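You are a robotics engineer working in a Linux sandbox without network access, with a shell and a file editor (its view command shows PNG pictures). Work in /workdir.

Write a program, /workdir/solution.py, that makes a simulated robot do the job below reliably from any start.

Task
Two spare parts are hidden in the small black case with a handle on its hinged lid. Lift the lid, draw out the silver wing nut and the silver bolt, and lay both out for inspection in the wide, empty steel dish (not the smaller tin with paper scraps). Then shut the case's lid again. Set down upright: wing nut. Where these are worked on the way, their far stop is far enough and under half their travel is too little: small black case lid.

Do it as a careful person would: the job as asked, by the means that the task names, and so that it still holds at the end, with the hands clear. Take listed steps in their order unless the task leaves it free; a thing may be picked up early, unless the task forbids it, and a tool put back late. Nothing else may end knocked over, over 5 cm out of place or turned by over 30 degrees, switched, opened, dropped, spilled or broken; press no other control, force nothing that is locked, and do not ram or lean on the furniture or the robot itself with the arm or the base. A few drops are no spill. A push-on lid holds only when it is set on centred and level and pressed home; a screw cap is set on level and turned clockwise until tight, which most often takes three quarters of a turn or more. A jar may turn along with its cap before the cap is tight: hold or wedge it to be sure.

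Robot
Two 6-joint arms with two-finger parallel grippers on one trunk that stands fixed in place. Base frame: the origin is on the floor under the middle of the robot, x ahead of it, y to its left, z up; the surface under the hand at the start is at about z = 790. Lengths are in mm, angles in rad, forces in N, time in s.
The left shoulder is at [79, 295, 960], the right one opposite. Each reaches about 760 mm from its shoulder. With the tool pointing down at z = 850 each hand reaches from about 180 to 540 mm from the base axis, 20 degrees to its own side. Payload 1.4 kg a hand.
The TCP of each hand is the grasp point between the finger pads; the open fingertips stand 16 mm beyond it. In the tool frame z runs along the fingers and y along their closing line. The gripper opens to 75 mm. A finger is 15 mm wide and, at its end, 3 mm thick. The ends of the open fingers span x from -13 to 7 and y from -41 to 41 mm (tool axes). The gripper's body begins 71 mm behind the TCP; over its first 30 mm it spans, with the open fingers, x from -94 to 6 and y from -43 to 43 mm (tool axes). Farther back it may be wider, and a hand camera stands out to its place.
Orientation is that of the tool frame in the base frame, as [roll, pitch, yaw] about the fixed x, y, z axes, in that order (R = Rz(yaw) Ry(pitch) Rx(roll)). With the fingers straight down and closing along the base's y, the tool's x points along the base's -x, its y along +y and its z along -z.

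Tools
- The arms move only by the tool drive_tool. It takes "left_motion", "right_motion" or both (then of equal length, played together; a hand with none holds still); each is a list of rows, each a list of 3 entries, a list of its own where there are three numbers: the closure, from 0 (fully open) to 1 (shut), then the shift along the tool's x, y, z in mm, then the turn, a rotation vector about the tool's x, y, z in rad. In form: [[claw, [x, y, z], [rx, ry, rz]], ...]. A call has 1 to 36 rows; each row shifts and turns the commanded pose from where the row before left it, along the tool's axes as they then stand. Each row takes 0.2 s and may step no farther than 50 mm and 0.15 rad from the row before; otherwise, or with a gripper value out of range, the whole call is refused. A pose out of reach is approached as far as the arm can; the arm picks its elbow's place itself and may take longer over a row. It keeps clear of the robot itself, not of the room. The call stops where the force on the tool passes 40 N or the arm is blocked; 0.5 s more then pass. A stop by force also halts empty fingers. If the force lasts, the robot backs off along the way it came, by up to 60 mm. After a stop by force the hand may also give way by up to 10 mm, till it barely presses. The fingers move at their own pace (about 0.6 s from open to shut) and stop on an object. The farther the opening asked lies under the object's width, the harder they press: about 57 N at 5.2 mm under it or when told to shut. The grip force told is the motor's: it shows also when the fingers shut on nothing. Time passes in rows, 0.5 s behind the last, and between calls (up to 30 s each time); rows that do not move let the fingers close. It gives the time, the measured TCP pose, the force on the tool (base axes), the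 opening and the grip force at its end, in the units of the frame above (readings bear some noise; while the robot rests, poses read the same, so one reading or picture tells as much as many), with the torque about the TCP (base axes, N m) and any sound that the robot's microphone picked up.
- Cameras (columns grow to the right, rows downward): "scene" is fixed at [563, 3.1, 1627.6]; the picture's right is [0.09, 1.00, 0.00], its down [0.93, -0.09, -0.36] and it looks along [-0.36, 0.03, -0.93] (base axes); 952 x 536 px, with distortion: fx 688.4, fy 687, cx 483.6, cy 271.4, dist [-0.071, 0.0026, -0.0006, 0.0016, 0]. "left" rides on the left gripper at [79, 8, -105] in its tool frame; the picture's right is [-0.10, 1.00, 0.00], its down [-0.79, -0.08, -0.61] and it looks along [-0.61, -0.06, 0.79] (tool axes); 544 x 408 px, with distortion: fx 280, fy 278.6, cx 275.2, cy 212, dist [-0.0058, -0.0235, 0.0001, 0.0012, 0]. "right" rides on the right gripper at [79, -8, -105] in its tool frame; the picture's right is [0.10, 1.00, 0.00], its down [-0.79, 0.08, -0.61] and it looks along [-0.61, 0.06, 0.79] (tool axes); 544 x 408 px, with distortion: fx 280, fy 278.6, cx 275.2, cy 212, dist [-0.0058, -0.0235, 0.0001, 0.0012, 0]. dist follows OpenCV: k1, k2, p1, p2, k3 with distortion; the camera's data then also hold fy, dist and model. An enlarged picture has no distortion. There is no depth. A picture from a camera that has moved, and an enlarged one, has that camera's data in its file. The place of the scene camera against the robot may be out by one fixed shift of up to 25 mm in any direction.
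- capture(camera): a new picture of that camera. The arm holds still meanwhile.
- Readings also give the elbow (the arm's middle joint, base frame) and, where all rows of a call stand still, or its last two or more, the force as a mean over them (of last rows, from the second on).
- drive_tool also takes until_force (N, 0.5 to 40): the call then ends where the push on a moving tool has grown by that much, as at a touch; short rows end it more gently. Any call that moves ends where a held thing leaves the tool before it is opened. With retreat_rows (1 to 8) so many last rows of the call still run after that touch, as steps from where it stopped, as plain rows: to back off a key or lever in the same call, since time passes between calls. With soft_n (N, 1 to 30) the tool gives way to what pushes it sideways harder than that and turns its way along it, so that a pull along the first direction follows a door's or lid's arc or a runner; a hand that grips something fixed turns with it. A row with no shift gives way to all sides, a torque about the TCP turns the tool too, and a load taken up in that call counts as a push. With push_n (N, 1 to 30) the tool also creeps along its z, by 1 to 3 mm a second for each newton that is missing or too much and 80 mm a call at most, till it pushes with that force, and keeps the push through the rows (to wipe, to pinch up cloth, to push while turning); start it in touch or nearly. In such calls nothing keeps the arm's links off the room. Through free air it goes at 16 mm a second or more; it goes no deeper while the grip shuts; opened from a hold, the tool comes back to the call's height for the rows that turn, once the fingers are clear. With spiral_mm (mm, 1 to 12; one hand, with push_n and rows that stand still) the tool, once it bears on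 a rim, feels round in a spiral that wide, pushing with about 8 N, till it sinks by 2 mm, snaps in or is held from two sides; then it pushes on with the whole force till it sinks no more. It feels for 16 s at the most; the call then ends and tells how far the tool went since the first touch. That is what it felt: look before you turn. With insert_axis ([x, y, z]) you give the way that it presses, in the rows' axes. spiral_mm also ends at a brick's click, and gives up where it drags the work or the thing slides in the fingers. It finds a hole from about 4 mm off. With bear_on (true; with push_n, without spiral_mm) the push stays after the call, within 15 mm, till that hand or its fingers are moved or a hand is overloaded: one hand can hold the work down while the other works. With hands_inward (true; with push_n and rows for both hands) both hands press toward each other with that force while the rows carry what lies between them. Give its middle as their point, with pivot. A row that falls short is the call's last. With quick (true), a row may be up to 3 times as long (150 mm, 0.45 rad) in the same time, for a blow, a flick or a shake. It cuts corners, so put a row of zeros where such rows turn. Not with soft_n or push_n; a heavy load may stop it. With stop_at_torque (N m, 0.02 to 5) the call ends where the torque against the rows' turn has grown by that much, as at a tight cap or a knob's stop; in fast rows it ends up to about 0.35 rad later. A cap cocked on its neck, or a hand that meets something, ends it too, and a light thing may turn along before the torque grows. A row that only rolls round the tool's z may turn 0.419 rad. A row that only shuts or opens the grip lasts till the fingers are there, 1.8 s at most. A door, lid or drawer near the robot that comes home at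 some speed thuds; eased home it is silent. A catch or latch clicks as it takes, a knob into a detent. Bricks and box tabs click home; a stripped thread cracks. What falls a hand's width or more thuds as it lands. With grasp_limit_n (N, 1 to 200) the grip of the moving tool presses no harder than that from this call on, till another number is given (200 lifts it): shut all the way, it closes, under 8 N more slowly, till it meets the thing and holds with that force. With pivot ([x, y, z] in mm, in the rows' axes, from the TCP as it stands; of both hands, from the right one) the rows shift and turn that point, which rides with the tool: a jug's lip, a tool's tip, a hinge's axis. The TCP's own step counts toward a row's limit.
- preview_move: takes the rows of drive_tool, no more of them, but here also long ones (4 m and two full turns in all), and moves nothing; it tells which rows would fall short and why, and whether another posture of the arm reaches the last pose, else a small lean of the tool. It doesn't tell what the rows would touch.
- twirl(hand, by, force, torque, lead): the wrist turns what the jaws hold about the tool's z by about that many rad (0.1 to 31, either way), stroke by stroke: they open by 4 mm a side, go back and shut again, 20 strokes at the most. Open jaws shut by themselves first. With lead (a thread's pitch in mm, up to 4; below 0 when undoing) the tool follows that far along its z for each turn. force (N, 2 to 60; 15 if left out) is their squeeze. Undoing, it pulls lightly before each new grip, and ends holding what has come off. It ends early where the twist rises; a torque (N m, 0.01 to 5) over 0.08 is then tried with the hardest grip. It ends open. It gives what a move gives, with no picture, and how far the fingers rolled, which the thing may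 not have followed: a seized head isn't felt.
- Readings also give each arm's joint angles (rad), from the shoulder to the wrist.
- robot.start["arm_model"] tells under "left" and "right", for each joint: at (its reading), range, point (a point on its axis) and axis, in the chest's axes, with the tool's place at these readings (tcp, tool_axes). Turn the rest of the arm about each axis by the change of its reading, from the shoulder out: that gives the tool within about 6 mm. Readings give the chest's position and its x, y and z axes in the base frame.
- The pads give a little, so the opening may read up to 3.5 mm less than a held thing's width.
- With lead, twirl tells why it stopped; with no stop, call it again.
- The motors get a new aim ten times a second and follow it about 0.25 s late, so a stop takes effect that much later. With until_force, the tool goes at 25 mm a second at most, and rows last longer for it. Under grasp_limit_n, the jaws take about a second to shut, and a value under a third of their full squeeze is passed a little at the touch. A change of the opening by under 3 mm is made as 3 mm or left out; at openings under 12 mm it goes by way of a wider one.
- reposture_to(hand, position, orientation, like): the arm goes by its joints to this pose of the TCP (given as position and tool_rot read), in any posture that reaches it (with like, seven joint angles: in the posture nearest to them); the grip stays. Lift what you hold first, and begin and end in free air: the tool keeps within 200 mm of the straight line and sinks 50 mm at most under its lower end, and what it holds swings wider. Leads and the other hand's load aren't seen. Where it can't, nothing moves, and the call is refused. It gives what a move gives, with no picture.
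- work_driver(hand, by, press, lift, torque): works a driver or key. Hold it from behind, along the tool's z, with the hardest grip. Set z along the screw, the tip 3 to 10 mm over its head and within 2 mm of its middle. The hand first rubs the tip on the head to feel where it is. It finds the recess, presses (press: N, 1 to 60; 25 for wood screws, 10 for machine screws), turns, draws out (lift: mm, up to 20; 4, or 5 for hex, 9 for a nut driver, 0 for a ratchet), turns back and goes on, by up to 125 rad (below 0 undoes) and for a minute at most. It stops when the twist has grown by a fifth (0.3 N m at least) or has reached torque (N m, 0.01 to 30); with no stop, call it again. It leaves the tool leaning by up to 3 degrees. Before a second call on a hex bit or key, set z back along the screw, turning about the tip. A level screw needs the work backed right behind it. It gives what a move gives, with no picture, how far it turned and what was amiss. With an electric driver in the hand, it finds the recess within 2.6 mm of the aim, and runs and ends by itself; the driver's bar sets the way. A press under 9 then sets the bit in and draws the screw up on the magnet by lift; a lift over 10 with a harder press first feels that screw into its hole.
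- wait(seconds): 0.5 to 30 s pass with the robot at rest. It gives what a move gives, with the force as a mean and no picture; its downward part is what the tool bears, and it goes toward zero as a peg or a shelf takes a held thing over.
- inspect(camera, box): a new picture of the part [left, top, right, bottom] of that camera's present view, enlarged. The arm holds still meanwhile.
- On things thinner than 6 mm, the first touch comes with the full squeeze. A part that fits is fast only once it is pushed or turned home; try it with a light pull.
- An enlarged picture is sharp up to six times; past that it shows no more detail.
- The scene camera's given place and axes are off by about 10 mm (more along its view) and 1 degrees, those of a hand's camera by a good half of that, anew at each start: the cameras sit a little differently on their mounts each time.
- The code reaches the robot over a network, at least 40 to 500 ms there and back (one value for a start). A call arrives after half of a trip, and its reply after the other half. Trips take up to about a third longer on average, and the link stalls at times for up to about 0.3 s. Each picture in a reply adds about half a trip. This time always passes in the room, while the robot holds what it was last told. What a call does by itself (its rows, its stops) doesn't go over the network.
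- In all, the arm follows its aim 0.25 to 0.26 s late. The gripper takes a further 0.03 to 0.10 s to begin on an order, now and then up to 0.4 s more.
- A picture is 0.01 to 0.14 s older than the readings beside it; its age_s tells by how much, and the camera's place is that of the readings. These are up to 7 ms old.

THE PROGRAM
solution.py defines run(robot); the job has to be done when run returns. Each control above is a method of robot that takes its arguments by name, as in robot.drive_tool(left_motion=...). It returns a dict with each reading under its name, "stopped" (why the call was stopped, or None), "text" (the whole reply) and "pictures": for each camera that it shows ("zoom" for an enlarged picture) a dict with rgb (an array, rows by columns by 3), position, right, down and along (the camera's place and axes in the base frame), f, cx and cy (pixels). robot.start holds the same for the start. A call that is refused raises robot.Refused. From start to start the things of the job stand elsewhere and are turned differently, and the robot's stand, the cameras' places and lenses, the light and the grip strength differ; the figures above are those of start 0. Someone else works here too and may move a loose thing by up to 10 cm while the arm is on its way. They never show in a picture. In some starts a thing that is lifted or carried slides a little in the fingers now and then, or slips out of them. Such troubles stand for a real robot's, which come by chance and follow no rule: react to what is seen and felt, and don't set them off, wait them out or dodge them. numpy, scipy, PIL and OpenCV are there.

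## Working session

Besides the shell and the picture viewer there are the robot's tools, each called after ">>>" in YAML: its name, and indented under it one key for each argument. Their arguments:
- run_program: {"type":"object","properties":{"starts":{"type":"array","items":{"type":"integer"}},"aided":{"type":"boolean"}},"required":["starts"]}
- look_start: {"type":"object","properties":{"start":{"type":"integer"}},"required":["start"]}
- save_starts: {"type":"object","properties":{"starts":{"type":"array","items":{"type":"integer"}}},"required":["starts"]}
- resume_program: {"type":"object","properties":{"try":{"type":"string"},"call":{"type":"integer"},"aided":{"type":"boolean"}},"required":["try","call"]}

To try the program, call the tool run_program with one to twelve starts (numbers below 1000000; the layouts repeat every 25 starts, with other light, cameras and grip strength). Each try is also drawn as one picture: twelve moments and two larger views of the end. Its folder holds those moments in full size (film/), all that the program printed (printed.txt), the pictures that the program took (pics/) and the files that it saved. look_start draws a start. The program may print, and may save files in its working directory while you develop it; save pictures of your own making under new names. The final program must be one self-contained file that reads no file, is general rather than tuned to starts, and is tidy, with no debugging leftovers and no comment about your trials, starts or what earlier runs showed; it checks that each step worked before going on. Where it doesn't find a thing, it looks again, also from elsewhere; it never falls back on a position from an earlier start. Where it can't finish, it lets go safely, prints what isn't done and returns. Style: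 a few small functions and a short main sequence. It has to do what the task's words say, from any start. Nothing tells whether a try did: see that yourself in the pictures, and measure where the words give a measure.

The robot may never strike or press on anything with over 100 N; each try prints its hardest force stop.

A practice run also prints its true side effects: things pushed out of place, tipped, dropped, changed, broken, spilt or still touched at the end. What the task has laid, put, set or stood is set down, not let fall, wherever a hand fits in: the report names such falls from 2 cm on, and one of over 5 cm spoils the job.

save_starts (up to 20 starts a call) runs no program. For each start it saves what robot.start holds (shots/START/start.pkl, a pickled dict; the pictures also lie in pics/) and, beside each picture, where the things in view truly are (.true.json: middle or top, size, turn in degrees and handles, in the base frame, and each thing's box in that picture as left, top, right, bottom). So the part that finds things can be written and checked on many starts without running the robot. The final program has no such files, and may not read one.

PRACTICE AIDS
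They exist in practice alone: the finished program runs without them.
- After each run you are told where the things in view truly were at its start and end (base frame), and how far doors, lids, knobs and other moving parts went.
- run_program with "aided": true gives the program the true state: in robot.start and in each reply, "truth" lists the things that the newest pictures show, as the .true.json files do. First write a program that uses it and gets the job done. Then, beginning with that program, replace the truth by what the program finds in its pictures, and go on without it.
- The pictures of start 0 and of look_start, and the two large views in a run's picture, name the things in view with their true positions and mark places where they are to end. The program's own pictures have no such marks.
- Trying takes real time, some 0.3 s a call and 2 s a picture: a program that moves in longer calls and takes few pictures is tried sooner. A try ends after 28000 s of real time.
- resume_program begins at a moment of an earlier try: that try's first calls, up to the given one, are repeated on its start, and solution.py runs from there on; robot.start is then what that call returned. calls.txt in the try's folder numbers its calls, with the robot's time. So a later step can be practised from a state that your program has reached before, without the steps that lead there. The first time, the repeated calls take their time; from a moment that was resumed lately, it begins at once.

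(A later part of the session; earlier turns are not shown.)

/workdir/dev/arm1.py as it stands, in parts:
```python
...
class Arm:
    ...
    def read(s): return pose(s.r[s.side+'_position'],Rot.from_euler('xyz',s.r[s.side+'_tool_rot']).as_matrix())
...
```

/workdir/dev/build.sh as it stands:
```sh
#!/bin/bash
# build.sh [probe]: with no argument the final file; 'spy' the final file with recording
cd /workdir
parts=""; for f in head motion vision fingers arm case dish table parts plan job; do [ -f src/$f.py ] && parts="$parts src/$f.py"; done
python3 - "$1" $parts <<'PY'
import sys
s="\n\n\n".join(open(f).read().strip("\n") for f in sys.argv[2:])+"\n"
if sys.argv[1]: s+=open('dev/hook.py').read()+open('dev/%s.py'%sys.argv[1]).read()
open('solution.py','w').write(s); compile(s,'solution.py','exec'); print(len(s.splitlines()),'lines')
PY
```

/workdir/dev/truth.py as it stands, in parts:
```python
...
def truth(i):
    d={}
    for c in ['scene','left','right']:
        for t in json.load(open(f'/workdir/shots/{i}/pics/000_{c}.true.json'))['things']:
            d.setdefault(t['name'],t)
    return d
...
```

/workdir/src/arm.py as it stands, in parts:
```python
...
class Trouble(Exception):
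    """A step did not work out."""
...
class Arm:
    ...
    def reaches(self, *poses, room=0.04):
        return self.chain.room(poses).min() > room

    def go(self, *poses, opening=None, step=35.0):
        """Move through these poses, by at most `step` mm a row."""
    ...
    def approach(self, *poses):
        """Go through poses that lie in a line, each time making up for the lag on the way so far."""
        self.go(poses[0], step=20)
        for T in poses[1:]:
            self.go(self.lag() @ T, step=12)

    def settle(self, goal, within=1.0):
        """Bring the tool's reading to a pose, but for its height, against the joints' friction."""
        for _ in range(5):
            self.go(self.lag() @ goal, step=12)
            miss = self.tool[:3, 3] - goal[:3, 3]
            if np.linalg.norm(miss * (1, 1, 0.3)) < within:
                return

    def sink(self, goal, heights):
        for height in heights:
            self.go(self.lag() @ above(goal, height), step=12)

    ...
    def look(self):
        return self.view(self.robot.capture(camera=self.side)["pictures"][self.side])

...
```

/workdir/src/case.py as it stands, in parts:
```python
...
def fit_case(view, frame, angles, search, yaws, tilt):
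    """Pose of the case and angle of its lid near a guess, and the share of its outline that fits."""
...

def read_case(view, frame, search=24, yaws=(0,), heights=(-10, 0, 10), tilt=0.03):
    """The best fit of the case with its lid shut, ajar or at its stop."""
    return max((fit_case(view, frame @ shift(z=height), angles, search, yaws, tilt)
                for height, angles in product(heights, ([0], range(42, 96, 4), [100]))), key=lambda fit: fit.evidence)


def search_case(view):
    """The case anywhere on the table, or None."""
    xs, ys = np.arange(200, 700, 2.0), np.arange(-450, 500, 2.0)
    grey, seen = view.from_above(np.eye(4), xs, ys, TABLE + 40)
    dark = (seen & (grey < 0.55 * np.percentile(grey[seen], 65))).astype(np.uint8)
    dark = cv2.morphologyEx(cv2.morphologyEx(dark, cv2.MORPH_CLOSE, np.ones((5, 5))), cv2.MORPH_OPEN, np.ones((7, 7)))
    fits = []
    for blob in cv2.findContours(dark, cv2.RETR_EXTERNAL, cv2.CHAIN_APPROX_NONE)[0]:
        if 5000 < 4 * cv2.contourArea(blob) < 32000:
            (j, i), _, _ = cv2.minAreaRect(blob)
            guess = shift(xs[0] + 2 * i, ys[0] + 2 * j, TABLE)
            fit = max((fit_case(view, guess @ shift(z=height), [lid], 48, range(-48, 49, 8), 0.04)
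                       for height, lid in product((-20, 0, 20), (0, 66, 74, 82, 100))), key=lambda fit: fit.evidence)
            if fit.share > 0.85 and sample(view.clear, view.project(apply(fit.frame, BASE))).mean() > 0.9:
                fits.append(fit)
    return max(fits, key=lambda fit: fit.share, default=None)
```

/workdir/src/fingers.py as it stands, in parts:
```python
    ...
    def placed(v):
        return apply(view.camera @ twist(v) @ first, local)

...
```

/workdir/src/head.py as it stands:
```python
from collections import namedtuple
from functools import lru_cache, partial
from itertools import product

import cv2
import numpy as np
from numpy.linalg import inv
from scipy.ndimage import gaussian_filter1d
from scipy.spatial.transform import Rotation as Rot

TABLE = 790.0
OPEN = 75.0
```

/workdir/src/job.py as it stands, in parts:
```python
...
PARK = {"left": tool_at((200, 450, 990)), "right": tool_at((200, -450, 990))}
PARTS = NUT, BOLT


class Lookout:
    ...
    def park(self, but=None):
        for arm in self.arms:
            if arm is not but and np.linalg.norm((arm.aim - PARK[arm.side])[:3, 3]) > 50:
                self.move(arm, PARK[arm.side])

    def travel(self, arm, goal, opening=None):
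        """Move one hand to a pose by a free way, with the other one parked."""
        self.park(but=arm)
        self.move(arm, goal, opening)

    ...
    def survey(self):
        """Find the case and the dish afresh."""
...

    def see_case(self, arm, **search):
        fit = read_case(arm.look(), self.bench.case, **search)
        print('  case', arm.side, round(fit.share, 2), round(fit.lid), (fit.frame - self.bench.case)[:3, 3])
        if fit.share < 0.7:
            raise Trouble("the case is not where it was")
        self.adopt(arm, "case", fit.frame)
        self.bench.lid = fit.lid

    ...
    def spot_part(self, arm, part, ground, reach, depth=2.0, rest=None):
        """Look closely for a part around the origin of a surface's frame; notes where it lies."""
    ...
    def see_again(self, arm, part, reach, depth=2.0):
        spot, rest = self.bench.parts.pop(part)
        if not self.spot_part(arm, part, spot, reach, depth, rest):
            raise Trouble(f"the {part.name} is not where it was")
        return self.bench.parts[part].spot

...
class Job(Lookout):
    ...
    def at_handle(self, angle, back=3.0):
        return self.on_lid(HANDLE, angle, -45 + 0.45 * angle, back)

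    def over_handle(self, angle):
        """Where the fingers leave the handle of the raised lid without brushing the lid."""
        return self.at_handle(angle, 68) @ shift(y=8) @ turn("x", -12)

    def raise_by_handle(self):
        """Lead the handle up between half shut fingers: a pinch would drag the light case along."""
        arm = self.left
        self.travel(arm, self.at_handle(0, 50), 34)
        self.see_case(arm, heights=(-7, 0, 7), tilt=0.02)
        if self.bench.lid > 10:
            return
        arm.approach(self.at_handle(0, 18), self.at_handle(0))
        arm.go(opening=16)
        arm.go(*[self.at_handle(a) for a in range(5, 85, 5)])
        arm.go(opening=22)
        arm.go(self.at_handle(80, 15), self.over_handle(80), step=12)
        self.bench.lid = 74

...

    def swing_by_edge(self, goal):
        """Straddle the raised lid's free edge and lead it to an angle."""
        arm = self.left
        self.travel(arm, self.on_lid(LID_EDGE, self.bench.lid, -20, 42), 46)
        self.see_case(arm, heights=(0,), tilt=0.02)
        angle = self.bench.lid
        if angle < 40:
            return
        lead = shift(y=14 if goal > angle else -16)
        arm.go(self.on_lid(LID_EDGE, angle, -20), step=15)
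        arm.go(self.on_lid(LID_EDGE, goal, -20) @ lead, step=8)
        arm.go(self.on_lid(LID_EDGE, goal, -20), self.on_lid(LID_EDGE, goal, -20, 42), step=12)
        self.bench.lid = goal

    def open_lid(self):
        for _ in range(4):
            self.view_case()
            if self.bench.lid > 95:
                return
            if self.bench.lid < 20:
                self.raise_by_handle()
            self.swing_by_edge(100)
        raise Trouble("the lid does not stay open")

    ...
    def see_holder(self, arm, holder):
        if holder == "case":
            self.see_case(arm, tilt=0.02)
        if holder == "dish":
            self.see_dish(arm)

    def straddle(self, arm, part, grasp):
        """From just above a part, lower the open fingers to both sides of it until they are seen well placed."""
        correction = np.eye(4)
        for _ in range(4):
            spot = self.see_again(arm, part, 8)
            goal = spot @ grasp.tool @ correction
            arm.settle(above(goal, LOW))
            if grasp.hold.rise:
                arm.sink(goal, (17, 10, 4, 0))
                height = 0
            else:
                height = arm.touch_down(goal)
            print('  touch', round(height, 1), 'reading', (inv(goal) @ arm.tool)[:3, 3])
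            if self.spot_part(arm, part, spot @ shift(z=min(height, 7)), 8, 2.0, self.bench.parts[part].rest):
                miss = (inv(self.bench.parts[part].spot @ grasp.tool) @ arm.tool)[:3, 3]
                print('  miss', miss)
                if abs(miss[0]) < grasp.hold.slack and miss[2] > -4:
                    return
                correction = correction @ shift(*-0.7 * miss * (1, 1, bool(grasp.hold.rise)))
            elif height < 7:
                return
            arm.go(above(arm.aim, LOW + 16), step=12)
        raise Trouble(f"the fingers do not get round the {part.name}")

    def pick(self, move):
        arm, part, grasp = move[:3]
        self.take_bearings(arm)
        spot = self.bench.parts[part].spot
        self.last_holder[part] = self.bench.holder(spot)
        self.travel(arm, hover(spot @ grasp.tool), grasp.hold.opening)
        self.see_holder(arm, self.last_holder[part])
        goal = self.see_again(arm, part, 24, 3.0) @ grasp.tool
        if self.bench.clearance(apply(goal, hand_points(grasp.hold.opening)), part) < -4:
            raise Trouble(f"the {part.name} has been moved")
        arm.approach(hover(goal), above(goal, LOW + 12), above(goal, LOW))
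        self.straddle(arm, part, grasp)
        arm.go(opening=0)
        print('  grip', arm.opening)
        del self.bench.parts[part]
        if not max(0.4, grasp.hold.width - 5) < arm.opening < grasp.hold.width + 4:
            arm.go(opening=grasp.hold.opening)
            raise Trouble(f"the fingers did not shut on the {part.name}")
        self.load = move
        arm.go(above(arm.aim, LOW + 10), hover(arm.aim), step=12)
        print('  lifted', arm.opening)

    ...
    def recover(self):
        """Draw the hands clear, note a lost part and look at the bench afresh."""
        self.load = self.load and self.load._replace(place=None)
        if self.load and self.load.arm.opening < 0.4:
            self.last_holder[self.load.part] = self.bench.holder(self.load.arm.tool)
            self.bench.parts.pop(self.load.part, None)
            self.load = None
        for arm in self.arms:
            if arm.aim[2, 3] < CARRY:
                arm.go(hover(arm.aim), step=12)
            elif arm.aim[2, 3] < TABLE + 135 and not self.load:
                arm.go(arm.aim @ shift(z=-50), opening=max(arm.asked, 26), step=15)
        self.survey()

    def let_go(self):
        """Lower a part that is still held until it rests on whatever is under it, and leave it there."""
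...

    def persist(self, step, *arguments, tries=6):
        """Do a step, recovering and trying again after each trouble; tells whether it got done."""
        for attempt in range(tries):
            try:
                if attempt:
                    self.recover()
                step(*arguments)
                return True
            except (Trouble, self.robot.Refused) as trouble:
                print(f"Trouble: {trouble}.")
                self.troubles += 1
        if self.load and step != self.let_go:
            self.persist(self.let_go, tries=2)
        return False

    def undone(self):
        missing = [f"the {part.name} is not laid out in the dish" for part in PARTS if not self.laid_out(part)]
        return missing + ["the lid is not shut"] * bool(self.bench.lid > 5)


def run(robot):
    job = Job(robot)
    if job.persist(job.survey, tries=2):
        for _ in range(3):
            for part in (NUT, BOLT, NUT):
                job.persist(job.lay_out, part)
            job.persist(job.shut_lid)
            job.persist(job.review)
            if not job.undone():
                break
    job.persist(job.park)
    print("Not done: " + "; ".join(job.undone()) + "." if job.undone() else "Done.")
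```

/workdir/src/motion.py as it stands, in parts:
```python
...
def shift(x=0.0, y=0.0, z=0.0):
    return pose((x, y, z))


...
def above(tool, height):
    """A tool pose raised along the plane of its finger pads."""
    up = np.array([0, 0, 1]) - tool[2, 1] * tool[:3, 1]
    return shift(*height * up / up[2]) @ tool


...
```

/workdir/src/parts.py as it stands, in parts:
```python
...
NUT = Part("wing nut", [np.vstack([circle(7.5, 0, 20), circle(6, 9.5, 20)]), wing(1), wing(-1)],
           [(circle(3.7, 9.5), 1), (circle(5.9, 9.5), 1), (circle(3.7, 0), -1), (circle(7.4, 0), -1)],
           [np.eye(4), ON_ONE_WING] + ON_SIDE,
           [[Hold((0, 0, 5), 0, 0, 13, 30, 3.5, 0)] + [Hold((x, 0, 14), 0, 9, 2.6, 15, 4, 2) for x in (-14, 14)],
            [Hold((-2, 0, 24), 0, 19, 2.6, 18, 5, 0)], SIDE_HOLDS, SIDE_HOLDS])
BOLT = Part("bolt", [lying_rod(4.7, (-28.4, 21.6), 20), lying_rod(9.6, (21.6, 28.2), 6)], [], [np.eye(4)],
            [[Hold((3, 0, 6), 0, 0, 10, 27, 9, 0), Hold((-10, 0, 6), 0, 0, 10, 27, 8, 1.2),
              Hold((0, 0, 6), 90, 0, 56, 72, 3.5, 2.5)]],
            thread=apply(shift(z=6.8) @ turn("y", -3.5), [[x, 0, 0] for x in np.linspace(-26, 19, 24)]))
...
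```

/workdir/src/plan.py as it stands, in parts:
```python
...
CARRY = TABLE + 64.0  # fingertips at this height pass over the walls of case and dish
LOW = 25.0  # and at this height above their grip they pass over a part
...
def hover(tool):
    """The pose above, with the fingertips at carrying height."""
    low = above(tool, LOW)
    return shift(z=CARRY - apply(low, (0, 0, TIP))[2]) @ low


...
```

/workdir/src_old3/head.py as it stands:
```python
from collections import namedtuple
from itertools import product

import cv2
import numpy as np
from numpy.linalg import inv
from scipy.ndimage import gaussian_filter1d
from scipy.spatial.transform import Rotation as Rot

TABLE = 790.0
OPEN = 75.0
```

```bash
cd /workdir && cat src/parts.py src/plan.py; cat dev/hook.py dev/spy.py dev/probe.py dev/rep.py
```

```text
# ---------------------------------------------------------------- the two parts

# Where the fingers shut on a lying part: at a point, closing along y after a turn by yaw, with their
# tips on the floor or `rise` mm above it; `slack` is how far they may miss the point along the pads.
Hold = namedtuple("Hold", "point yaw rise width opening slack cost")


class Part:
    """A spare part: convex bodies and lines in its own frame, and the ways in which it can lie.

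    The frame's origin is under its middle as it stands, x runs along its length and z up.
    """

    def __init__(self, name, bodies, faces, rests, holds, thread=None):
        self.name, self.bodies, self.faces, self.points = name, bodies, faces, np.vstack(bodies)
        self.rests, self.holds, self.thread = rests, holds, thread

    def lines(self, view, frame):
        """Points on its visible edges, in its own frame, and their normals in the picture."""
        gap = 1.5 * view.scale(frame[:3, 3])
        hulls = [cv2.convexHull(view.project(apply(frame, body)).astype(np.float32)) for body in self.bodies]
        found = []
        for body, hull in zip(self.bodies, hulls):
            points, normals = outline(view, apply(frame, body), gap)
            free = [all(cv2.pointPolygonTest(other, tuple(p), False) < 0 for other in hulls if other is not hull)
                    for p in view.project(points)]
            found.append((points[free], normals[free]))
        eye = apply(inv(frame), view.camera[:3, 3])
        for ring, facing in self.faces:
            if facing * eye[2] > 0.3 * np.linalg.norm(eye):
                found.append(along_line(view, apply(frame, ring), gap * 0.7))
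        points, normals = (np.vstack(column) for column in zip(*found))
        return apply(inv(frame), points), normals


def wing(side):
    shape = [(6, 4.5), (13, 9), (17, 13), (18.4, 15.8), (18, 18), (15.5, 19), (12.5, 17.6), (5.3, 9.5)]
    return np.array([[side * x, y, z] for x, z in shape for y in (-1.3, 1.3)])


def lying_rod(radius, ends, corners):
    """A rod along x that lies, head and tip, on a level surface."""
    rod = np.vstack([circle(radius, end, corners)[:, [2, 0, 1]] for end in ends])
    return apply(shift(z=6.8) @ turn("y", -3.5), rod)


UPRIGHT = 0
ON_ONE_WING = shift(z=9) @ turn("y", 50) @ shift(z=-5)
ON_SIDE = [shift(z=6.7) @ turn("x", -98) @ turn("z", roll) @ shift(z=-5) for roll in (-10, 10)]
SIDE_HOLDS = [Hold((0, 9, 5), 90, 0, 37, 52, 4, 0), Hold((0, 1.5, 5), 0, 0, 13, 30, 3.5, 1)]
NUT = Part("wing nut", [np.vstack([circle(7.5, 0, 20), circle(6, 9.5, 20)]), wing(1), wing(-1)],
           [(circle(3.7, 9.5), 1), (circle(5.9, 9.5), 1), (circle(3.7, 0), -1), (circle(7.4, 0), -1)],
           [np.eye(4), ON_ONE_WING] + ON_SIDE,
           [[Hold((0, 0, 5), 0, 0, 13, 30, 3.5, 0)] + [Hold((x, 0, 14), 0, 9, 2.6, 15, 4, 2) for x in (-14, 14)],
            [Hold((-2, 0, 24), 0, 19, 2.6, 18, 5, 0)], SIDE_HOLDS, SIDE_HOLDS])
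BOLT = Part("bolt", [lying_rod(4.7, (-28.4, 21.6), 20), lying_rod(9.6, (21.6, 28.2), 6)], [], [np.eye(4)],
            [[Hold((3, 0, 6), 0, 0, 10, 27, 9, 0), Hold((-10, 0, 6), 0, 0, 10, 27, 8, 1.2),
              Hold((0, 0, 6), 90, 0, 56, 72, 3.5, 2.5)]],
            thread=apply(shift(z=6.8) @ turn("y", -3.5), [[x, 0, 0] for x in np.linspace(-26, 19, 24)]))


def part_scores(view, fields, part, frame, moves):
    """How well a part matches the picture at a pose, after each of several moves in the base frame."""
    def match(field, points, normals):
        pixels = view.project(apply(moves @ frame, points))
        return agreement(field, pixels, normals).sum(-1) / np.maximum(sample(view.clear, pixels).sum(-1), 0.75 * len(points))

    score = match(fields[0], *part.lines(view, frame))
    if part.thread is None:
        return score
    line = view.project(apply(frame, part.thread))
    way = np.tile((line[-1] - line[0]) / np.linalg.norm(line[-1] - line[0]), (len(line), 1))
    return 0.7 * score + 0.3 * match(fields[1], part.thread, way)


def find_part(view, part, ground, reach, depth=2.0, rest=None):
    """The part's best match on a level surface around the origin of `ground`: pose, way of lying, score.

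    With a way of lying given, `ground` is about where and how the part is expected.
    """
    mm = view.scale(ground[:3, 3])
    thread = edge_field(view, 0.1 * mm, mm, 0.05)
    coarse, fine = ([edge_field(view, blur * mm, spread * mm), thread] for blur, spread in ((0.6, 1.0), (0.5, 0.3)))
    grid = np.mgrid[-reach:reach + 1:2, -reach:reach + 1:2, 0:1].reshape(3, -1).T
    moves = twists(np.c_[grid @ ground[:3, :3].T, 0 * grid])
    ways = product(range(len(part.rests)), range(0, 360, 10)) if rest is None else product([rest], range(-24, 25, 8))
    tries = []
    for rest, yaw in ways:
        scores = part_scores(view, coarse, part, ground @ turn("z", yaw) @ part.rests[rest], moves)
        tries.append((scores.max(), moves[scores.argmax()] @ ground @ turn("z", yaw), rest))
    fits = []
    for _, spot, rest in sorted(tries, key=lambda t: -t[0])[:8]:
        sight = spot[:3, 3] - view.camera[:3, 3]
        sight = inv(spot)[:3, :3] @ sight / abs(sight @ spot[:3, 2])

        def moved(rows):
            return spot @ twists(np.c_[rows[:, :2], 0 * rows[:, :3], rows[:, 2]] + np.outer(rows[:, 3], np.r_[sight, 0, 0, 0]))

        def score(rows):
            return part_scores(view, fine, part, spot @ part.rests[rest], moved(rows) @ inv(spot)) - 0.01 * (rows[:, 3] / depth) ** 2

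        v, best = climb(score, np.zeros(4), [1, 1, 0.05, depth])
        fits.append((best, moved(v[None])[0], rest))
    best, spot, rest = max(fits, key=lambda f: f[0])
    return spot, rest, best
# ---------------------------------------------------------------- what is known, and planning with it

CARRY = TABLE + 64.0  # fingertips at this height pass over the walls of case and dish
LOW = 25.0  # and at this height above their grip they pass over a part
LEANS = (-32, -22, -5, 5, 15, 25, 32)  # degrees; the camera's side of the hand sinks as they grow
MOST_LEAN, MOST_TILT = 41, 26  # of the hand over a floor, and of a nut that is to settle upright
Lying = namedtuple("Lying", "spot rest")
Grasp = namedtuple("Grasp", "tool held hold")
Move = namedtuple("Move", "arm part grasp rest place")


def hand_points(opening):
    """Points all over fingers, gripper body and hand camera, in the tool frame."""
    points = [block(np.linspace(-94, 6, 9), np.linspace(-45, 45, 7), (-71, -100, -130)),
              block((60, 82, 104), (-22, 0, 22), (-90, -112, -134))]
    for z in np.arange(TIP, -70, -6.0):
        back = np.interp(-z, [-16, -12.5, 24.5, 60], [-3.5, -8.5, -40.7, -70])
        outer = opening / 2 + np.interp(-z, [-16, 12.5, 44.5, 71], [2.5, 7.8, 21, 30])
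        points.append(block(np.linspace(back, 6.5, int(3 - back / 8)), (-outer, outer), [z]))
    return np.vstack(points)


def hover(tool):
    """The pose above, with the fingertips at carrying height."""
    low = above(tool, LOW)
    return shift(z=CARRY - apply(low, (0, 0, TIP))[2]) @ low


def gripping(hold, yaw, lean, roll=0, aside=0):
    """A leaning tool with the middle of its pads at a hold, in the frame of the part's spot."""
    tool = turn("z", yaw) @ turn("x", roll) @ tool_at((0, 0, 0), 0, -lean)
    tool = shift(z=hold.rise - apply(tool, FINGER[3:6] * (1, 0, 1))[:, 2].min()) @ tool
    middle = apply(tool, (-1, 0, 0))
    middle += tool[:3, 2] * (hold.point[2] - middle[2]) / tool[2, 2]
    return shift(*hold.point[:2]) @ turn("z", hold.yaw) @ shift(-middle[0], aside - middle[1]) @ tool


@lru_cache(maxsize=None)
def grasp_choices(part, rest, hold):
    """Ways to take a part by one of its holds, each with a cost."""
    choices = []
    for yaw, lean in product((0, 180), LEANS):
        held = inv(gripping(hold, yaw, lean)) @ part.rests[rest]
        for roll, aside in product((0, -4, 4, -8, 8, -14, 14), (0, -3, 3, -5.5, 5.5)):
            cost = hold.cost + ((lean - 8) / 20) ** 2 + abs(roll) / 30 + (aside / 5.5) ** 2
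            choices.append((Grasp(gripping(hold, yaw, lean, roll, aside), held, hold), cost))
    return choices


def setting_down(part, grasp, rest):
    """The tool in the frame of the spot where it lets a part go, or None if it cannot lean that far."""
    tool = part.rests[rest] @ inv(grasp.held)
    lean = np.degrees(np.arctan2(-tool[2, 0], -tool[2, 2]))
    tilt = np.clip(lean, LEANS[0], MOST_LEAN) - lean
    if abs(tilt) > MOST_TILT or abs(tool[2, 1]) > 0.3:
        return None
    tool = pose(rotation=Rot.from_rotvec(np.radians(-tilt) * tool[:3, 1]).as_matrix()) @ tool
    return shift(z=-apply(tool @ grasp.held, part.points)[:, 2].min()) @ tool


def gap_to_box(points, middle, half):
    beyond = np.abs(points - middle) - half
    return np.linalg.norm(np.maximum(beyond, 0), axis=-1) + np.minimum(beyond.max(axis=-1), 0)


class Bench:
    """Where the case, its lid, the dish, the parts and free places on the table were last seen."""

    def __init__(self):
        self.case, self.lid, self.dish, self.parts, self.free = None, 0.0, None, {}, []

    def beside_case(self, points):
        return gap_to_box(apply(inv(self.case), points)[..., :2], 0, (38.5, 68.5))

    def from_dish_middle(self, points):
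        return np.linalg.norm(apply(inv(self.dish), points)[..., :2], axis=-1)

    def holder(self, spot):
        """What a thing at this spot lies in or on."""
        if self.beside_case(spot[:3, 3]) < 0:
            return "case"
        return "dish" if self.from_dish_middle(spot[:3, 3]) < FLOOR_RADIUS + 3 else "table"

    def floor(self, holder):
        return self.case @ shift(z=CASE_FLOOR) if holder == "case" else self.dish @ shift(z=DISH_FLOOR)

    def mouth(self, holder):
        """The rim through which the floor of the case or the dish is seen."""
        if holder == "case":
            return apply(self.case, block((-37.5, 37.5), (-67.5, 67.5), [35]))
        return apply(self.dish, circle(RIM_RADIUS - 3, RIM_HEIGHT))

    def update(self, holder, frame):
        """Note a new pose of the case or the dish; what lies in it goes along."""
        for part, (spot, rest) in self.parts.items():
            if self.holder(spot) == holder:
                self.parts[part] = Lying(frame @ inv(getattr(self, holder)) @ spot, rest)
        setattr(self, holder, frame)

    def clearance(self, points, but=None):
        """Least distance of each set of points from case, lid, dish and all parts but one."""
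        in_lid = apply(inv(self.case @ lid_frame(self.lid)), points)
        case_z, dish_z = (apply(inv(frame), points)[..., 2] for frame in (self.case, self.dish))
        wall = np.interp(dish_z, [DISH_FLOOR, RIM_HEIGHT], [FLOOR_RADIUS + 2, RIM_RADIUS - 2])
        gaps = [np.maximum(np.abs(self.beside_case(points)) - 1.5, case_z - 36),
                gap_to_box(in_lid, (0, 0, 42), (41, 71, 6)), gap_to_box(in_lid, (0, 0, 64), (4, 40, 18)),
                np.maximum(np.abs(self.from_dish_middle(points) - wall) - 3, dish_z - RIM_HEIGHT - 1)]
        for part, (spot, rest) in self.parts.items():
            if part is not but:
                local = apply(inv(spot @ part.rests[rest]), points)
                gaps += [gap_to_box(local, (body.min(0) + body.max(0)) / 2, np.ptp(body, axis=0) / 2)
                         for body in part.bodies]
        return np.min(gaps, axis=(0, -1))

    def route(self, arm, goal, points, but=None):
        """A way to a pose that the arm can follow and on which these points touch nothing."""
        ends = np.array([arm.aim, goal])
        need = min(10, self.clearance(apply(ends, points), but).min() - 1)
        middle = ends[:, :3, 3].mean(0)
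        neutral = arm.facing(middle)
        for height, back, turning in product((0, 110, 170, 220), (0, 50, 110), (False, True)):
            via = [shift(*-back * arm.outward(T[:3, 3]), max(0, TABLE + height - T[2, 3])) @ T for T in ends]
            if turning:
                via.insert(1, shift(*(via[0] + via[1])[:3, 3] / 2 - middle) @ neutral)
            way = np.array(through([arm.aim] + via + [goal], 12))
            if arm.reaches(*way[2:]) and self.clearance(apply(way, points), but).min() > need:
                return [T for T, before in zip(via + [goal], [arm.aim] + via) if apart(T, before) > 0.1] or [goal]
        raise Trouble(f"there is no free way for the {arm.side} arm to {goal[:3, 3].round()}")

    def comfort(self, arm, tools, opening, part, least):
        """How much room the arm has at each tool pose and above it; minus infinity where it has too little."""
        gaps = self.clearance(apply(tools, hand_points(opening)), part)
        comfort, good = np.full(len(tools), -np.inf), gaps > least
        if good.any():
            room = arm.chain.room(tools[good], bent=True)
            hovers = [hover(T) for T in tools[good][room > 0.08]]
            room[room > 0.08] = np.minimum(room[room > 0.08], arm.chain.room(hovers, bent=True) if hovers else 0)
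            merit = np.minimum(np.where(gaps < 1, 2 * gaps - 4, gaps / 3 - 0.3)[good], np.minimum(room / 0.08 - 1, 2))
            comfort[good] = np.where(room > 0.08, merit, -np.inf)
        return comfort

    def places(self, arm, part, grasp, holder, rest):
        """Places in the dish or on the table where the arm can set a part down, the best first."""
        tool = setting_down(part, grasp, rest)
        if holder == "dish":
            spots = [self.floor("dish") @ shift(x, y) for x, y in product(range(-33, 34, 11), repeat=2)
                     if 20 < np.hypot(x, y) < 35]
        else:
            spots = [T for T in (shift(x, y, TABLE) for x, y in self.free) if self.holder(T) == "table"]
        if tool is None or not spots:
            return []
        spots = np.array([spot @ turn("z", yaw) for spot, yaw in product(spots, range(0, 360, 20))])
        room = self.clearance(apply(spots @ part.rests[rest], part.points), part)
        good = room > (12 if holder == "dish" else 24)
        spots, room, tools = spots[good], room[good], spots[good] @ tool
        if not good.any():
            return []
        comfort = self.comfort(arm, tools, max(grasp.hold.opening, 27), part, 3)
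        turning = np.array([np.linalg.norm(rotvec(T[:3, :3] @ arm.facing(T[:3, 3])[:3, :3].T)) for T in tools])
        cost = 0.3 * turning + self.from_dish_middle(spots[:, :3, 3]) / 300 - comfort - np.minimum(room, 45) / 30
        return [Lying(spots[i], rest) for i in np.argsort(cost) if np.isfinite(cost[i])]

    def hidden(self, points, eyes):
        """For each place of a camera, the share of these points that lie behind the wall of the case."""
        points, eyes = apply(inv(self.case), points)[None], apply(inv(self.case), eyes)[:, None]
        crossing = points + (eyes - points) * (36 - points[..., 2:]) / (eyes - points)[..., 2:]
        return ((np.abs(crossing[..., :2]) > (37, 67)).any(-1) & (np.abs(points[..., :2]) < (38, 68)).all(-1)).mean(-1)

    def grasps(self, arms, part, lying):
        """Arms and grasps that can take a part from where it lies, the easiest of each kind, with their costs."""
        best = {}
        for arm, hold in product(arms, part.holds[lying.rest]):
            grasps, costs = zip(*grasp_choices(part, lying.rest, hold))
            tools = np.array([lying.spot @ grasp.tool for grasp in grasps])
            hidden = self.hidden(apply(lying.spot @ part.rests[lying.rest], part.points),
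                                 (tools @ arm.mount)[:, :3, 3] + (0, 0, LOW))
            for cost, grasp in zip(costs + 1.5 * hidden - self.comfort(arm, tools, hold.opening, part, -2), grasps):
                kind = arm, grasp.held.tobytes()
                if cost < best.get(kind, [np.inf])[0]:
                    best[kind] = cost, arm, grasp
        return sorted(best.values(), key=lambda option: option[0])

    def gain(self, arm, part, grasp, rest):
        """A place that brings a held part on: upright in the dish, or upright at least."""
        holders = ["dish"] if rest == UPRIGHT else ["dish", "table"]
        return next((place for holder in holders for place in self.places(arm, part, grasp, holder, UPRIGHT)), None)

    def relay(self, arms, arm, part, grasp, rest):
        """A place on the table from which a new grasp brings a held part on."""
        tried = []
        for place in self.places(arm, part, grasp, "table", rest):
            if len(tried) < 10 and all(apart(place.spot, spot) > 75 for spot in tried):
                tried.append(place.spot)
                if self.direct_move(self.grasps(arms, part, place), part, rest):
                    return place
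        return None

    def any_place(self, arm, part, grasp, rest):
        return next(iter(self.places(arm, part, grasp, "table", rest)), None)

    def direct_move(self, options, part, rest):
        for cost, arm, grasp in options:
            place = cost < options[0][0] + (1.5 if rest == UPRIGHT else 4) and self.gain(arm, part, grasp, rest)
            if place:
                return Move(arm, part, grasp, rest, place)
        return None

    def next_move(self, arms, part):
        """A move that brings a part on, at once or by way of the table; None if there is none."""
        rest, options = self.parts[part].rest, self.grasps(arms, part, self.parts[part])
        kinds = {}
        for _, arm, grasp in options:
            kinds.setdefault((arm, grasp.hold, grasp.held[:3, 1].round().astype(int).tobytes()), (arm, grasp))
        relays = (Move(arm, part, grasp, rest, find(arm, part, grasp, rest))
                  for find in (partial(self.relay, arms), self.any_place) for arm, grasp in kinds.values())
        return self.direct_move(options, part, rest) or next((move for move in relays if move.place), None)

# ---- development hooks
import pickle, time
np.set_printoptions(precision=1, suppress=True, linewidth=170)
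class Spy:
    def __init__(s, robot):
        s.robot=robot; s.start=robot.start; s.Refused=robot.Refused; s.truth={}; s.n=0; s.keep(robot.start); s.tag=''
    def keep(s, r):
        s.last=r
        for x in r.get('truth') or []: s.truth[x['name']]=x
    def __getattr__(s, k):
        f=getattr(s.robot,k)
        def g(**kw):
            r=f(**kw); s.n+=1; s.keep(r)
            if r.get('stopped') and 'as much as was asked' not in r['stopped']: print('   [call %d stopped: %s]'%(s.n,r['stopped']))
            if 'heard' in r['text']: print('   [call %d %s]'%(s.n,r['text'][r['text'].index('heard'):][:60].strip()))
            if k in('capture','inspect') and kw['camera']=='scene': record(s,'scene',list(r['pictures'].values())[0])
            return r
        return g
def record(spy,cam,pic,**kw):
    with open('shots.pkl','ab') as f: pickle.dump(dict(cam=cam,pic=pic,truth=dict(spy.truth),call=spy.n,tag=spy.tag,**kw),f)
_view=Arm.view
def _v(s,picture):
    record(s.robot,s.side,picture,tool=s.tool,aim=s.aim,opening=s.opening,mount=s.mount)
    return _view(s,picture)
Arm.view=_v
def show(T): return '%s rot %s'%(T[:3,3],np.degrees(rotvec(T[:3,:3])))
_run=run
def run(robot):
    spy=Spy(robot)
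    def wrap(name):
        f=getattr(Job,name)
        def g(s,*a,**k):
            spy.tag=name+' '+' '.join(x.name for x in a if isinstance(x,Part))+' '.join(x.part.name for x in a if isinstance(x,Move)); print('>',spy.tag,'call',spy.n); t=time.process_time()
            try: return f(s,*a,**k)
            finally:
                if name in('pick','place'): print('   truth',[(n,x['centre'],x.get('yaw'),x.get('tilt'),x.get('foot_top_z')) for n,x in spy.truth.items() if n in('wing nut','bolt')])
        setattr(Job,name,g)
    for n in 'survey raise_by_handle lower_by_handle swing_by_edge pick place view_case view_dish locate review'.split(): wrap(n)
    import sys,traceback
    out=sys.stdout; sys.stdout=open('log.txt','w',buffering=1)
    try: _run(spy)
    except Exception: traceback.print_exc(file=sys.stdout)
    print('cpu',round(time.process_time())); sys.stdout=out
    print(''.join([l for l in open('log.txt') if 'Trouble:' in l or 'Error' in l or 'heard' in l or 'cpu' in l or 'one' in l[:8]]))
def run(robot):
    self=job=Job(Spy(robot)); job.survey(); job.view_case(); arm=job.left
    self.travel(arm, self.at_handle(0, 50), 34)
    self.see_case(arm, heights=(-7, 0, 7), tilt=0.02)
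    arm.approach(self.at_handle(0, 18), self.at_handle(0))
    arm.go(opening=16)
    arm.go(*[self.at_handle(a) for a in range(5, 60, 5)])
    for a in (60,70,78,84,90):
        if not arm.reaches(self.at_handle(a)): print('unreachable',a); break
        arm.go(self.at_handle(a),step=8); v=arm.look(); t=self.robot.truth
        f=read_case(v,self.bench.case,heights=(-7,0,7),tilt=.02)
        print(a,'lid',t['small black case lid']['now'],t['small black case']['centre'],t['small black case']['tilt'],'fit %.2f'%f.share,round(f.lid),(f.frame-self.bench.case)[:3,3],'room %.2f %.2f'%tuple(arm.chain.room([self.at_handle(a),self.over_handle(a)])))
import sys,glob,re
# rep.py run [pattern]: short report of a batch
for d in sorted(glob.glob('/workdir/runs/%03d_*'%int(sys.argv[1])),key=lambda d:int(re.search(r'start(\d+)',d).group(1))):
    print('==',d.split('/')[-1])
    pat=sys.argv[2] if len(sys.argv)>2 else 'TROUBLE|Trouble:|Error|stopped|heard'
    for l in open(d+'/log.txt'):
        if re.search(pat,l): print(l.rstrip()[:190])
```

```bash
cd /workdir && for d in runs/021_*; do echo == $d; grep -E "lid|unreach" $d/printed.txt | head -8; done; cat runs/020_start7/log.txt | head -40
```

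```text
== runs/021_start28
60 lid 54.4 [450.0, 100.0, 808.0] 0 fit 0.95 54 [ 4.9  5.7 -6.2] room 0.63 0.77
70 lid 63.3 [450.0, 100.0, 808.0] 0 fit 0.95 63 [ 5.5  5.8 -7. ] room 0.48 0.63
78 lid 71.5 [450.0, 100.0, 808.0] 0 fit 0.93 71 [ 5.7  6.1 -7.3] room 0.33 0.50
84 lid 76.2 [451.0, 100.0, 808.0] 0 fit 0.93 76 [ 6.1  6.5 -8.2] room 0.20 0.40
unreachable 90
== runs/021_start7
60 lid 50.5 [450.0, 100.0, 808.0] 0 fit 0.98 50 [ 13.    4.2 -13.5] room 0.70 0.83
70 lid 58.4 [450.0, 100.0, 808.0] 0 fit 0.99 56 [ 13.9   4.6 -16.4] room 0.56 0.69
78 lid 65.0 [450.0, 100.0, 808.0] 0 fit 0.98 64 [ 15.3   5.2 -18.1] room 0.43 0.58
84 lid 69.2 [450.0, 100.0, 808.0] 0 fit 0.78 0 [28.4  6.2 -6.6] room 0.32 0.49
90 lid 69.9 [450.0, 100.0, 808.0] 0 fit 1.00 64 [ 29.6  -3.5 -12. ] room 0.19 0.39
> survey  call 0
> locate wing nut call 3
> view_case  call 3
  case left 1.0 0 [ 26.3 -39.5  14.6]
> raise_by_handle  call 5
  case left 1.0 0 [-10.5  -0.    8.1]
   [call 13 heard: thud]
> swing_by_edge  call 13
  case left 1.0 0 [13.7 -2.  -7.1]
> view_case  call 15
  case left 1.0 0 [-0.3 -0.4 -1.6]
> raise_by_handle  call 17
  case left 1.0 0 [-13.8   2.3   7.9]
   [call 25 heard: thud]
> swing_by_edge  call 25
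  case left 1.0 0 [14.3 -1.7 -6.3]
> view_case  call 27
  case left 0.99 0 [-0.7 -0.8 -1.5]
> raise_by_handle  call 29
  case left 1.0 0 [-13.7   2.1   9.1]
   [call 37 heard: thud]
> swing_by_edge  call 37
  case left 1.0 0 [14.4 -1.1 -7.9]
> view_case  call 39
  case left 0.99 0 [-0.7 -1.1 -1.2]
> raise_by_handle  call 41
  case left 1.0 0 [-13.2   2.4   8.5]
   [call 49 heard: thud]
> swing_by_edge  call 49
  case left 1.0 0 [13.7 -2.3 -6.8]
Trouble: the lid does not stay open.
> survey  call 51
> locate wing nut call 53
> view_case  call 53
  case left 1.0 0 [ 27.9 -40.2  -0.9]
> raise_by_handle  call 55
  case left 1.0 0 [-12.2   1.3   7.9]
   [call 63 heard: thud]
> swing_by_edge  call 63
  case left 1.0 0 [13.4 -3.1 -6.7]
```

```bash
cd /workdir && python3 - <<'E'
import re
p='src/job.py'; s=open(p).read()
old=s[s.index("    def raise_by_handle(self):"):s.index("    def swing_by_edge")]
new='''    def lead_handle(self, angles, look=False):
        """Lead the handle along its arc between half shut fingers: a pinch would drag the light case along."""
        self.left.go(*[self.at_handle(angle) for angle in angles], step=8)
        if look:
            with suppress(Trouble):
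                self.see_case(self.left, lids=[np.arange(-16, 17, 4) + angles[-1]], least=0.85)

    def raise_by_handle(self):
        arm = self.left
        self.travel(arm, self.at_handle(0, 50), 34)
        self.see_case(arm)
        if self.bench.lid > 10:
            return
        arm.approach(self.at_handle(0, 18), self.at_handle(0))
        arm.go(opening=16)
        self.lead_handle(range(5, 60, 5), look=True)
        top = next((a for a in range(82, 70, -2) if arm.reaches(self.at_handle(a), self.over_handle(a))), 70)
        self.lead_handle(np.linspace(60, top, 6))
        arm.go(opening=22)
        arm.go(self.at_handle(top, 15), self.over_handle(top), step=12)
        self.bench.lid = top - 5

    def lower_by_handle(self):
        arm = self.left
        self.travel(arm, self.over_handle(self.bench.lid), 26)
        self.see_case(arm)
        angle = self.bench.lid
        if not 40 < angle < 90:
            return
        arm.go(self.at_handle(angle, 20), self.at_handle(angle), step=12)
        arm.go(opening=16)
        self.lead_handle(np.linspace(angle, 30, 10), look=True)
        self.lead_handle(np.r_[26, 22, 19, 17, np.arange(15, -2, -0.5)])
        arm.go(opening=34)
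        arm.go(self.at_handle(0, 50), step=15)
        self.bench.lid = 0

'''
s=s.replace(old,new)
s=s.replace('''    def see_case(self, arm, **search):
        fit = read_case(arm.look(), self.bench.case, **search)
        print('  case', arm.side, round(fit.share, 2), round(fit.lid), (fit.frame - self.bench.case)[:3, 3])
        if fit.share < 0.7:''','''    def see_case(self, arm, least=0.7, **search):
        fit = read_case(arm.look(), self.bench.case, **search)
        print('  case', arm.side, round(fit.share, 2), round(fit.lid), (fit.frame - self.bench.case)[:3, 3])
        if fit.share < least:''')
s=s.replace("self.see_case(arm, heights=(0,), tilt=0.02)","self.see_case(arm)")
s=s.replace("self.see_case(arm, tilt=0.02)","self.see_case(arm)")
old=s[s.index("    def straddle(self"):s.index("    def pick(self")]
new='''    def straddle(self, arm, part, grasp):
        """From just above a part, lower the open fingers to both sides of it until they are seen well placed."""
        correction = shift(z=0 if grasp.hold.rise else 3)
        for _ in range(4):
            spot = self.see_again(arm, part, 8)
            goal = spot @ grasp.tool
            arm.settle(above(goal @ correction, LOW))
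            arm.sink(goal @ correction, (17, 10, 4, 0))
            print('  reading', (inv(goal) @ arm.tool)[:3, 3])
            if self.spot_part(arm, part, spot, 8, 3.0, self.bench.parts[part].rest):
                goal = self.bench.parts[part].spot @ grasp.tool
            miss = (inv(goal) @ arm.tool)[:3, 3]
            print('  miss', miss)
            if abs(miss[0]) < grasp.hold.slack and miss[2] > -2.5:
                return
            correction = correction @ shift(*np.clip(-0.7 * miss, -4, 4))
            arm.go(above(arm.aim, LOW + 16), step=12)
        raise Trouble(f"the fingers do not get round the {part.name}")

'''
s=s.replace(old,new)
old=s[s.index("        for arm in self.arms:\n            if arm.aim[2, 3] < CARRY:"):s.index("        self.survey()\n\n    def let_go")]
new='''        for arm in self.arms:
            with suppress(Trouble):
                if arm.aim[2, 3] < CARRY:
                    arm.go(hover(arm.aim), step=12)
                elif arm.aim[2, 3] < TABLE + 135 and not self.load:
                    arm.go(arm.aim @ shift(z=-50), opening=max(arm.asked, 26), step=15)
'''
s=s.replace(old,new)
s=s.replace('''    def persist(self, step, *arguments, tries=6):
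        """Do a step, recovering and trying again after each trouble; tells whether it got done."""
        for attempt in range(tries):
''','''    def persist(self, step, *arguments):
        """Do a step, recovering and trying again after each trouble; tells whether it got done."""
        for attempt in range(5 if self.troubles < PATIENCE else 2):
''')
s=s.replace("self.persist(self.let_go, tries=2)","self.persist(self.let_go)").replace("job.persist(job.survey, tries=2)","job.persist(job.survey)")
s=s.replace("            if not job.undone():\n                break","            if not job.undone() or job.troubles >= PATIENCE:\n                break")
s=s.replace("PARTS = NUT, BOLT\n","PARTS = NUT, BOLT\nPATIENCE = 10  # troubles after which steps are no longer tried over and over\n")
s=s.replace('''    def open_lid(self):
        for _ in range(4):''','''    def open_lid(self):
        for _ in range(3):''')
open(p,'w').write(s)
p='src/case.py'; s=open(p).read()
old=s[s.index("def read_case"):s.index("def search_case")]
new='''def read_case(view, frame, search=24, yaws=(0,), heights=(-7, 0, 7), tilt=0.02, lids=([0], range(42, 96, 4), [100])):
    """The best fit of the case with its lid in one of several ranges: shut, ajar or at its stop."""
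    return max((fit_case(view, frame @ shift(z=height), angles, search, yaws, tilt)
                for height, angles in product(heights, lids)), key=lambda fit: fit.evidence)


'''
s=s.replace(old,new); open(p,'w').write(s)
p='src/head.py'; s=open(p).read()
s=s.replace("from functools","from contextlib import suppress\nfrom functools"); open(p,'w').write(s)
E
python3 - <<'E'
p='/workdir/dev/spy.py'; s=open(p).read()
s=s.replace("'survey raise_by_handle","'survey lead_handle raise_by_handle")
s=s.replace("                if name in('pick','place')","                if 'handle' in name or 'swing' in name: print('   lidtruth',spy.truth.get('small black case lid',{}).get('now'),spy.truth.get('small black case',{}).get('centre'))\n                if name in('pick','place')")
open(p,'w').write(s)
E
dev/build.sh spy
```

```text
1488 lines
```

>>> run_program:
  starts: [7,28,2,5]
  aided: true

```text
start 7: the program ran to its end; ended at 287 s after 168 calls; force stops 0; side effects: none; picture: runs/022_start7/film.png
truly, at the start (base frame, mm): small black case lid middle [451.0, 100.0, 835.0], turned to -0.0 degrees (shut 0.0, open 100.0); screw dish top [435.0, -217.0, 804.0], turned -121.0 degrees; small black case middle [450.0, 100.0, 808.0], turned -90.0 degrees; steel parts dish middle [435.0, -217.0, 811.0], turned -121.0 degrees; short white plate middle [615.0, 330.0, 795.0], turned 1.0 degrees; batch card middle [615.0, 40.0, 791.0], turned -87.0 degrees; liner paper wad middle [610.0, -241.0, 801.0]
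truly, at the end (base frame, mm): small black case lid middle [467.0, 100.0, 835.0], turned to -0.0 degrees (shut 0.0, open 100.0); wing nut middle [438.0, -192.0, 814.0], turned -160.0 degrees; screw dish top [435.0, -217.0, 804.0], turned -121.0 degrees; bolt middle [417.0, -238.0, 812.0], turned 3.0 degrees; steel parts dish middle [435.0, -217.0, 811.0], turned -121.0 degrees; small black case middle [467.0, 100.0, 808.0], turned -89.0 degrees; short white plate middle [615.0, 330.0, 795.0], turned 1.0 degrees
truly, parts that move: small black case lid turns from 0 (shut) to 100 (open) degrees: -0 at the start, -0 to 100 on the way, -0 at the end
Trouble: the case is not where it was.
Trouble: the bolt has been moved.
   [call 157 heard: thud]
Done.
cpu 40

start 28: the program ran to its end; ended at 170 s after 116 calls; force stops 0; side effects: none; picture: runs/022_start28/film.png
truly, at the start (base frame, mm): small black case lid middle [451.0, 100.0, 835.0], turned to -0.0 degrees (shut 0.0, open 100.0); screw dish top [415.0, -115.0, 804.0], turned 88.0 degrees; steel parts dish middle [415.0, -115.0, 811.0], turned 88.0 degrees; small black case middle [450.0, 100.0, 808.0], turned -90.0 degrees; batch card middle [615.0, 40.0, 791.0], turned -87.0 degrees; short white plate middle [615.0, 330.0, 795.0], turned 1.0 degrees; liner paper wad middle [610.0, -241.0, 801.0]; scrap tin middle [630.0, -250.0, 820.0], turned -90.0 degrees; liner paper wad middle [628.0, -270.0, 803.0]
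truly, at the end (base frame, mm): small black case lid middle [454.0, 99.0, 835.0], turned to -0.0 degrees (shut 0.0, open 100.0); wing nut middle [403.0, -108.0, 814.0], turned -58.0 degrees; screw dish top [415.0, -115.0, 804.0], turned 88.0 degrees; bolt middle [443.0, -99.0, 813.0], turned -39.0 degrees; steel parts dish middle [415.0, -115.0, 811.0], turned 88.0 degrees
truly, parts that move: small black case lid turns from 0 (shut) to 100 (open) degrees: -0 at the start, -0 to 100 on the way, -0 at the end
   [call 105 heard: thud]
Done.
cpu 20

start 2: the program ran to its end; ended at 261 s after 182 calls; force stops 0; side effects: none; picture: runs/022_start2/film.png
truly, at the start (base frame, mm): small black case lid middle [451.0, 150.0, 835.0], turned to -0.0 degrees (shut 0.0, open 100.0); screw dish top [410.0, -122.0, 804.0], turned -172.0 degrees; steel parts dish middle [410.0, -122.0, 811.0], turned -172.0 degrees; small black case middle [450.0, 150.0, 808.0], turned -90.0 degrees; short white plate middle [615.0, 380.0, 795.0], turned 1.0 degrees; batch card middle [615.0, 90.0, 791.0], turned -87.0 degrees; liner paper wad middle [610.0, -191.0, 801.0]; scrap tin middle [630.0, -200.0, 820.0], turned -90.0 degrees
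truly, at the end (base frame, mm): small black case lid middle [458.0, 149.0, 835.0], turned to -0.0 degrees (shut 0.0, open 100.0); wing nut middle [414.0, -114.0, 814.0], turned -39.0 degrees; screw dish top [410.0, -122.0, 804.0], turned -172.0 degrees; bolt middle [395.0, -143.0, 813.0], turned 156.0 degrees; small black case middle [457.0, 149.0, 808.0], turned -90.0 degrees; steel parts dish middle [410.0, -122.0, 811.0], turned -172.0 degrees; short white plate middle [615.0, 380.0, 795.0], turned 1.0 degrees
truly, parts that move: small black case lid turns from 0 (shut) to 100 (open) degrees: -0 at the start, -0 to 100 on the way, -0 at the end
   [call 171 heard: thud]
Done.
cpu 26

start 5: the program ran to its end; ended at 148 s after 103 calls; force stops 0; side effects: none; picture: runs/022_start5/film.png
truly, at the start (base frame, mm): small black case lid middle [450.0, 100.0, 835.0], turned to -0.0 degrees (shut 0.0, open 100.0); screw dish top [395.0, -87.0, 804.0], turned 57.0 degrees; steel parts dish middle [395.0, -87.0, 811.0], turned 57.0 degrees; small black case middle [450.0, 100.0, 808.0], turned -90.0 degrees; batch card middle [615.0, 40.0, 791.0], turned -87.0 degrees; short white plate middle [615.0, 330.0, 795.0], turned 1.0 degrees; liner paper wad middle [610.0, -240.0, 801.0]; scrap tin middle [630.0, -250.0, 820.0], turned -90.0 degrees; liner paper wad middle [628.0, -270.0, 803.0]
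truly, at the end (base frame, mm): small black case lid middle [454.0, 100.0, 835.0], turned to -0.0 degrees (shut 0.0, open 100.0); wing nut middle [375.0, -67.0, 814.0], turned -60.0 degrees; screw dish top [395.0, -87.0, 804.0], turned 57.0 degrees; bolt middle [378.0, -114.0, 813.0], turned -40.0 degrees; steel parts dish middle [395.0, -87.0, 811.0], turned 57.0 degrees
truly, parts that move: small black case lid turns from 0 (shut) to 100 (open) degrees: -0 at the start, -0 to 100 on the way, -0 at the end
Done.
cpu 20
```

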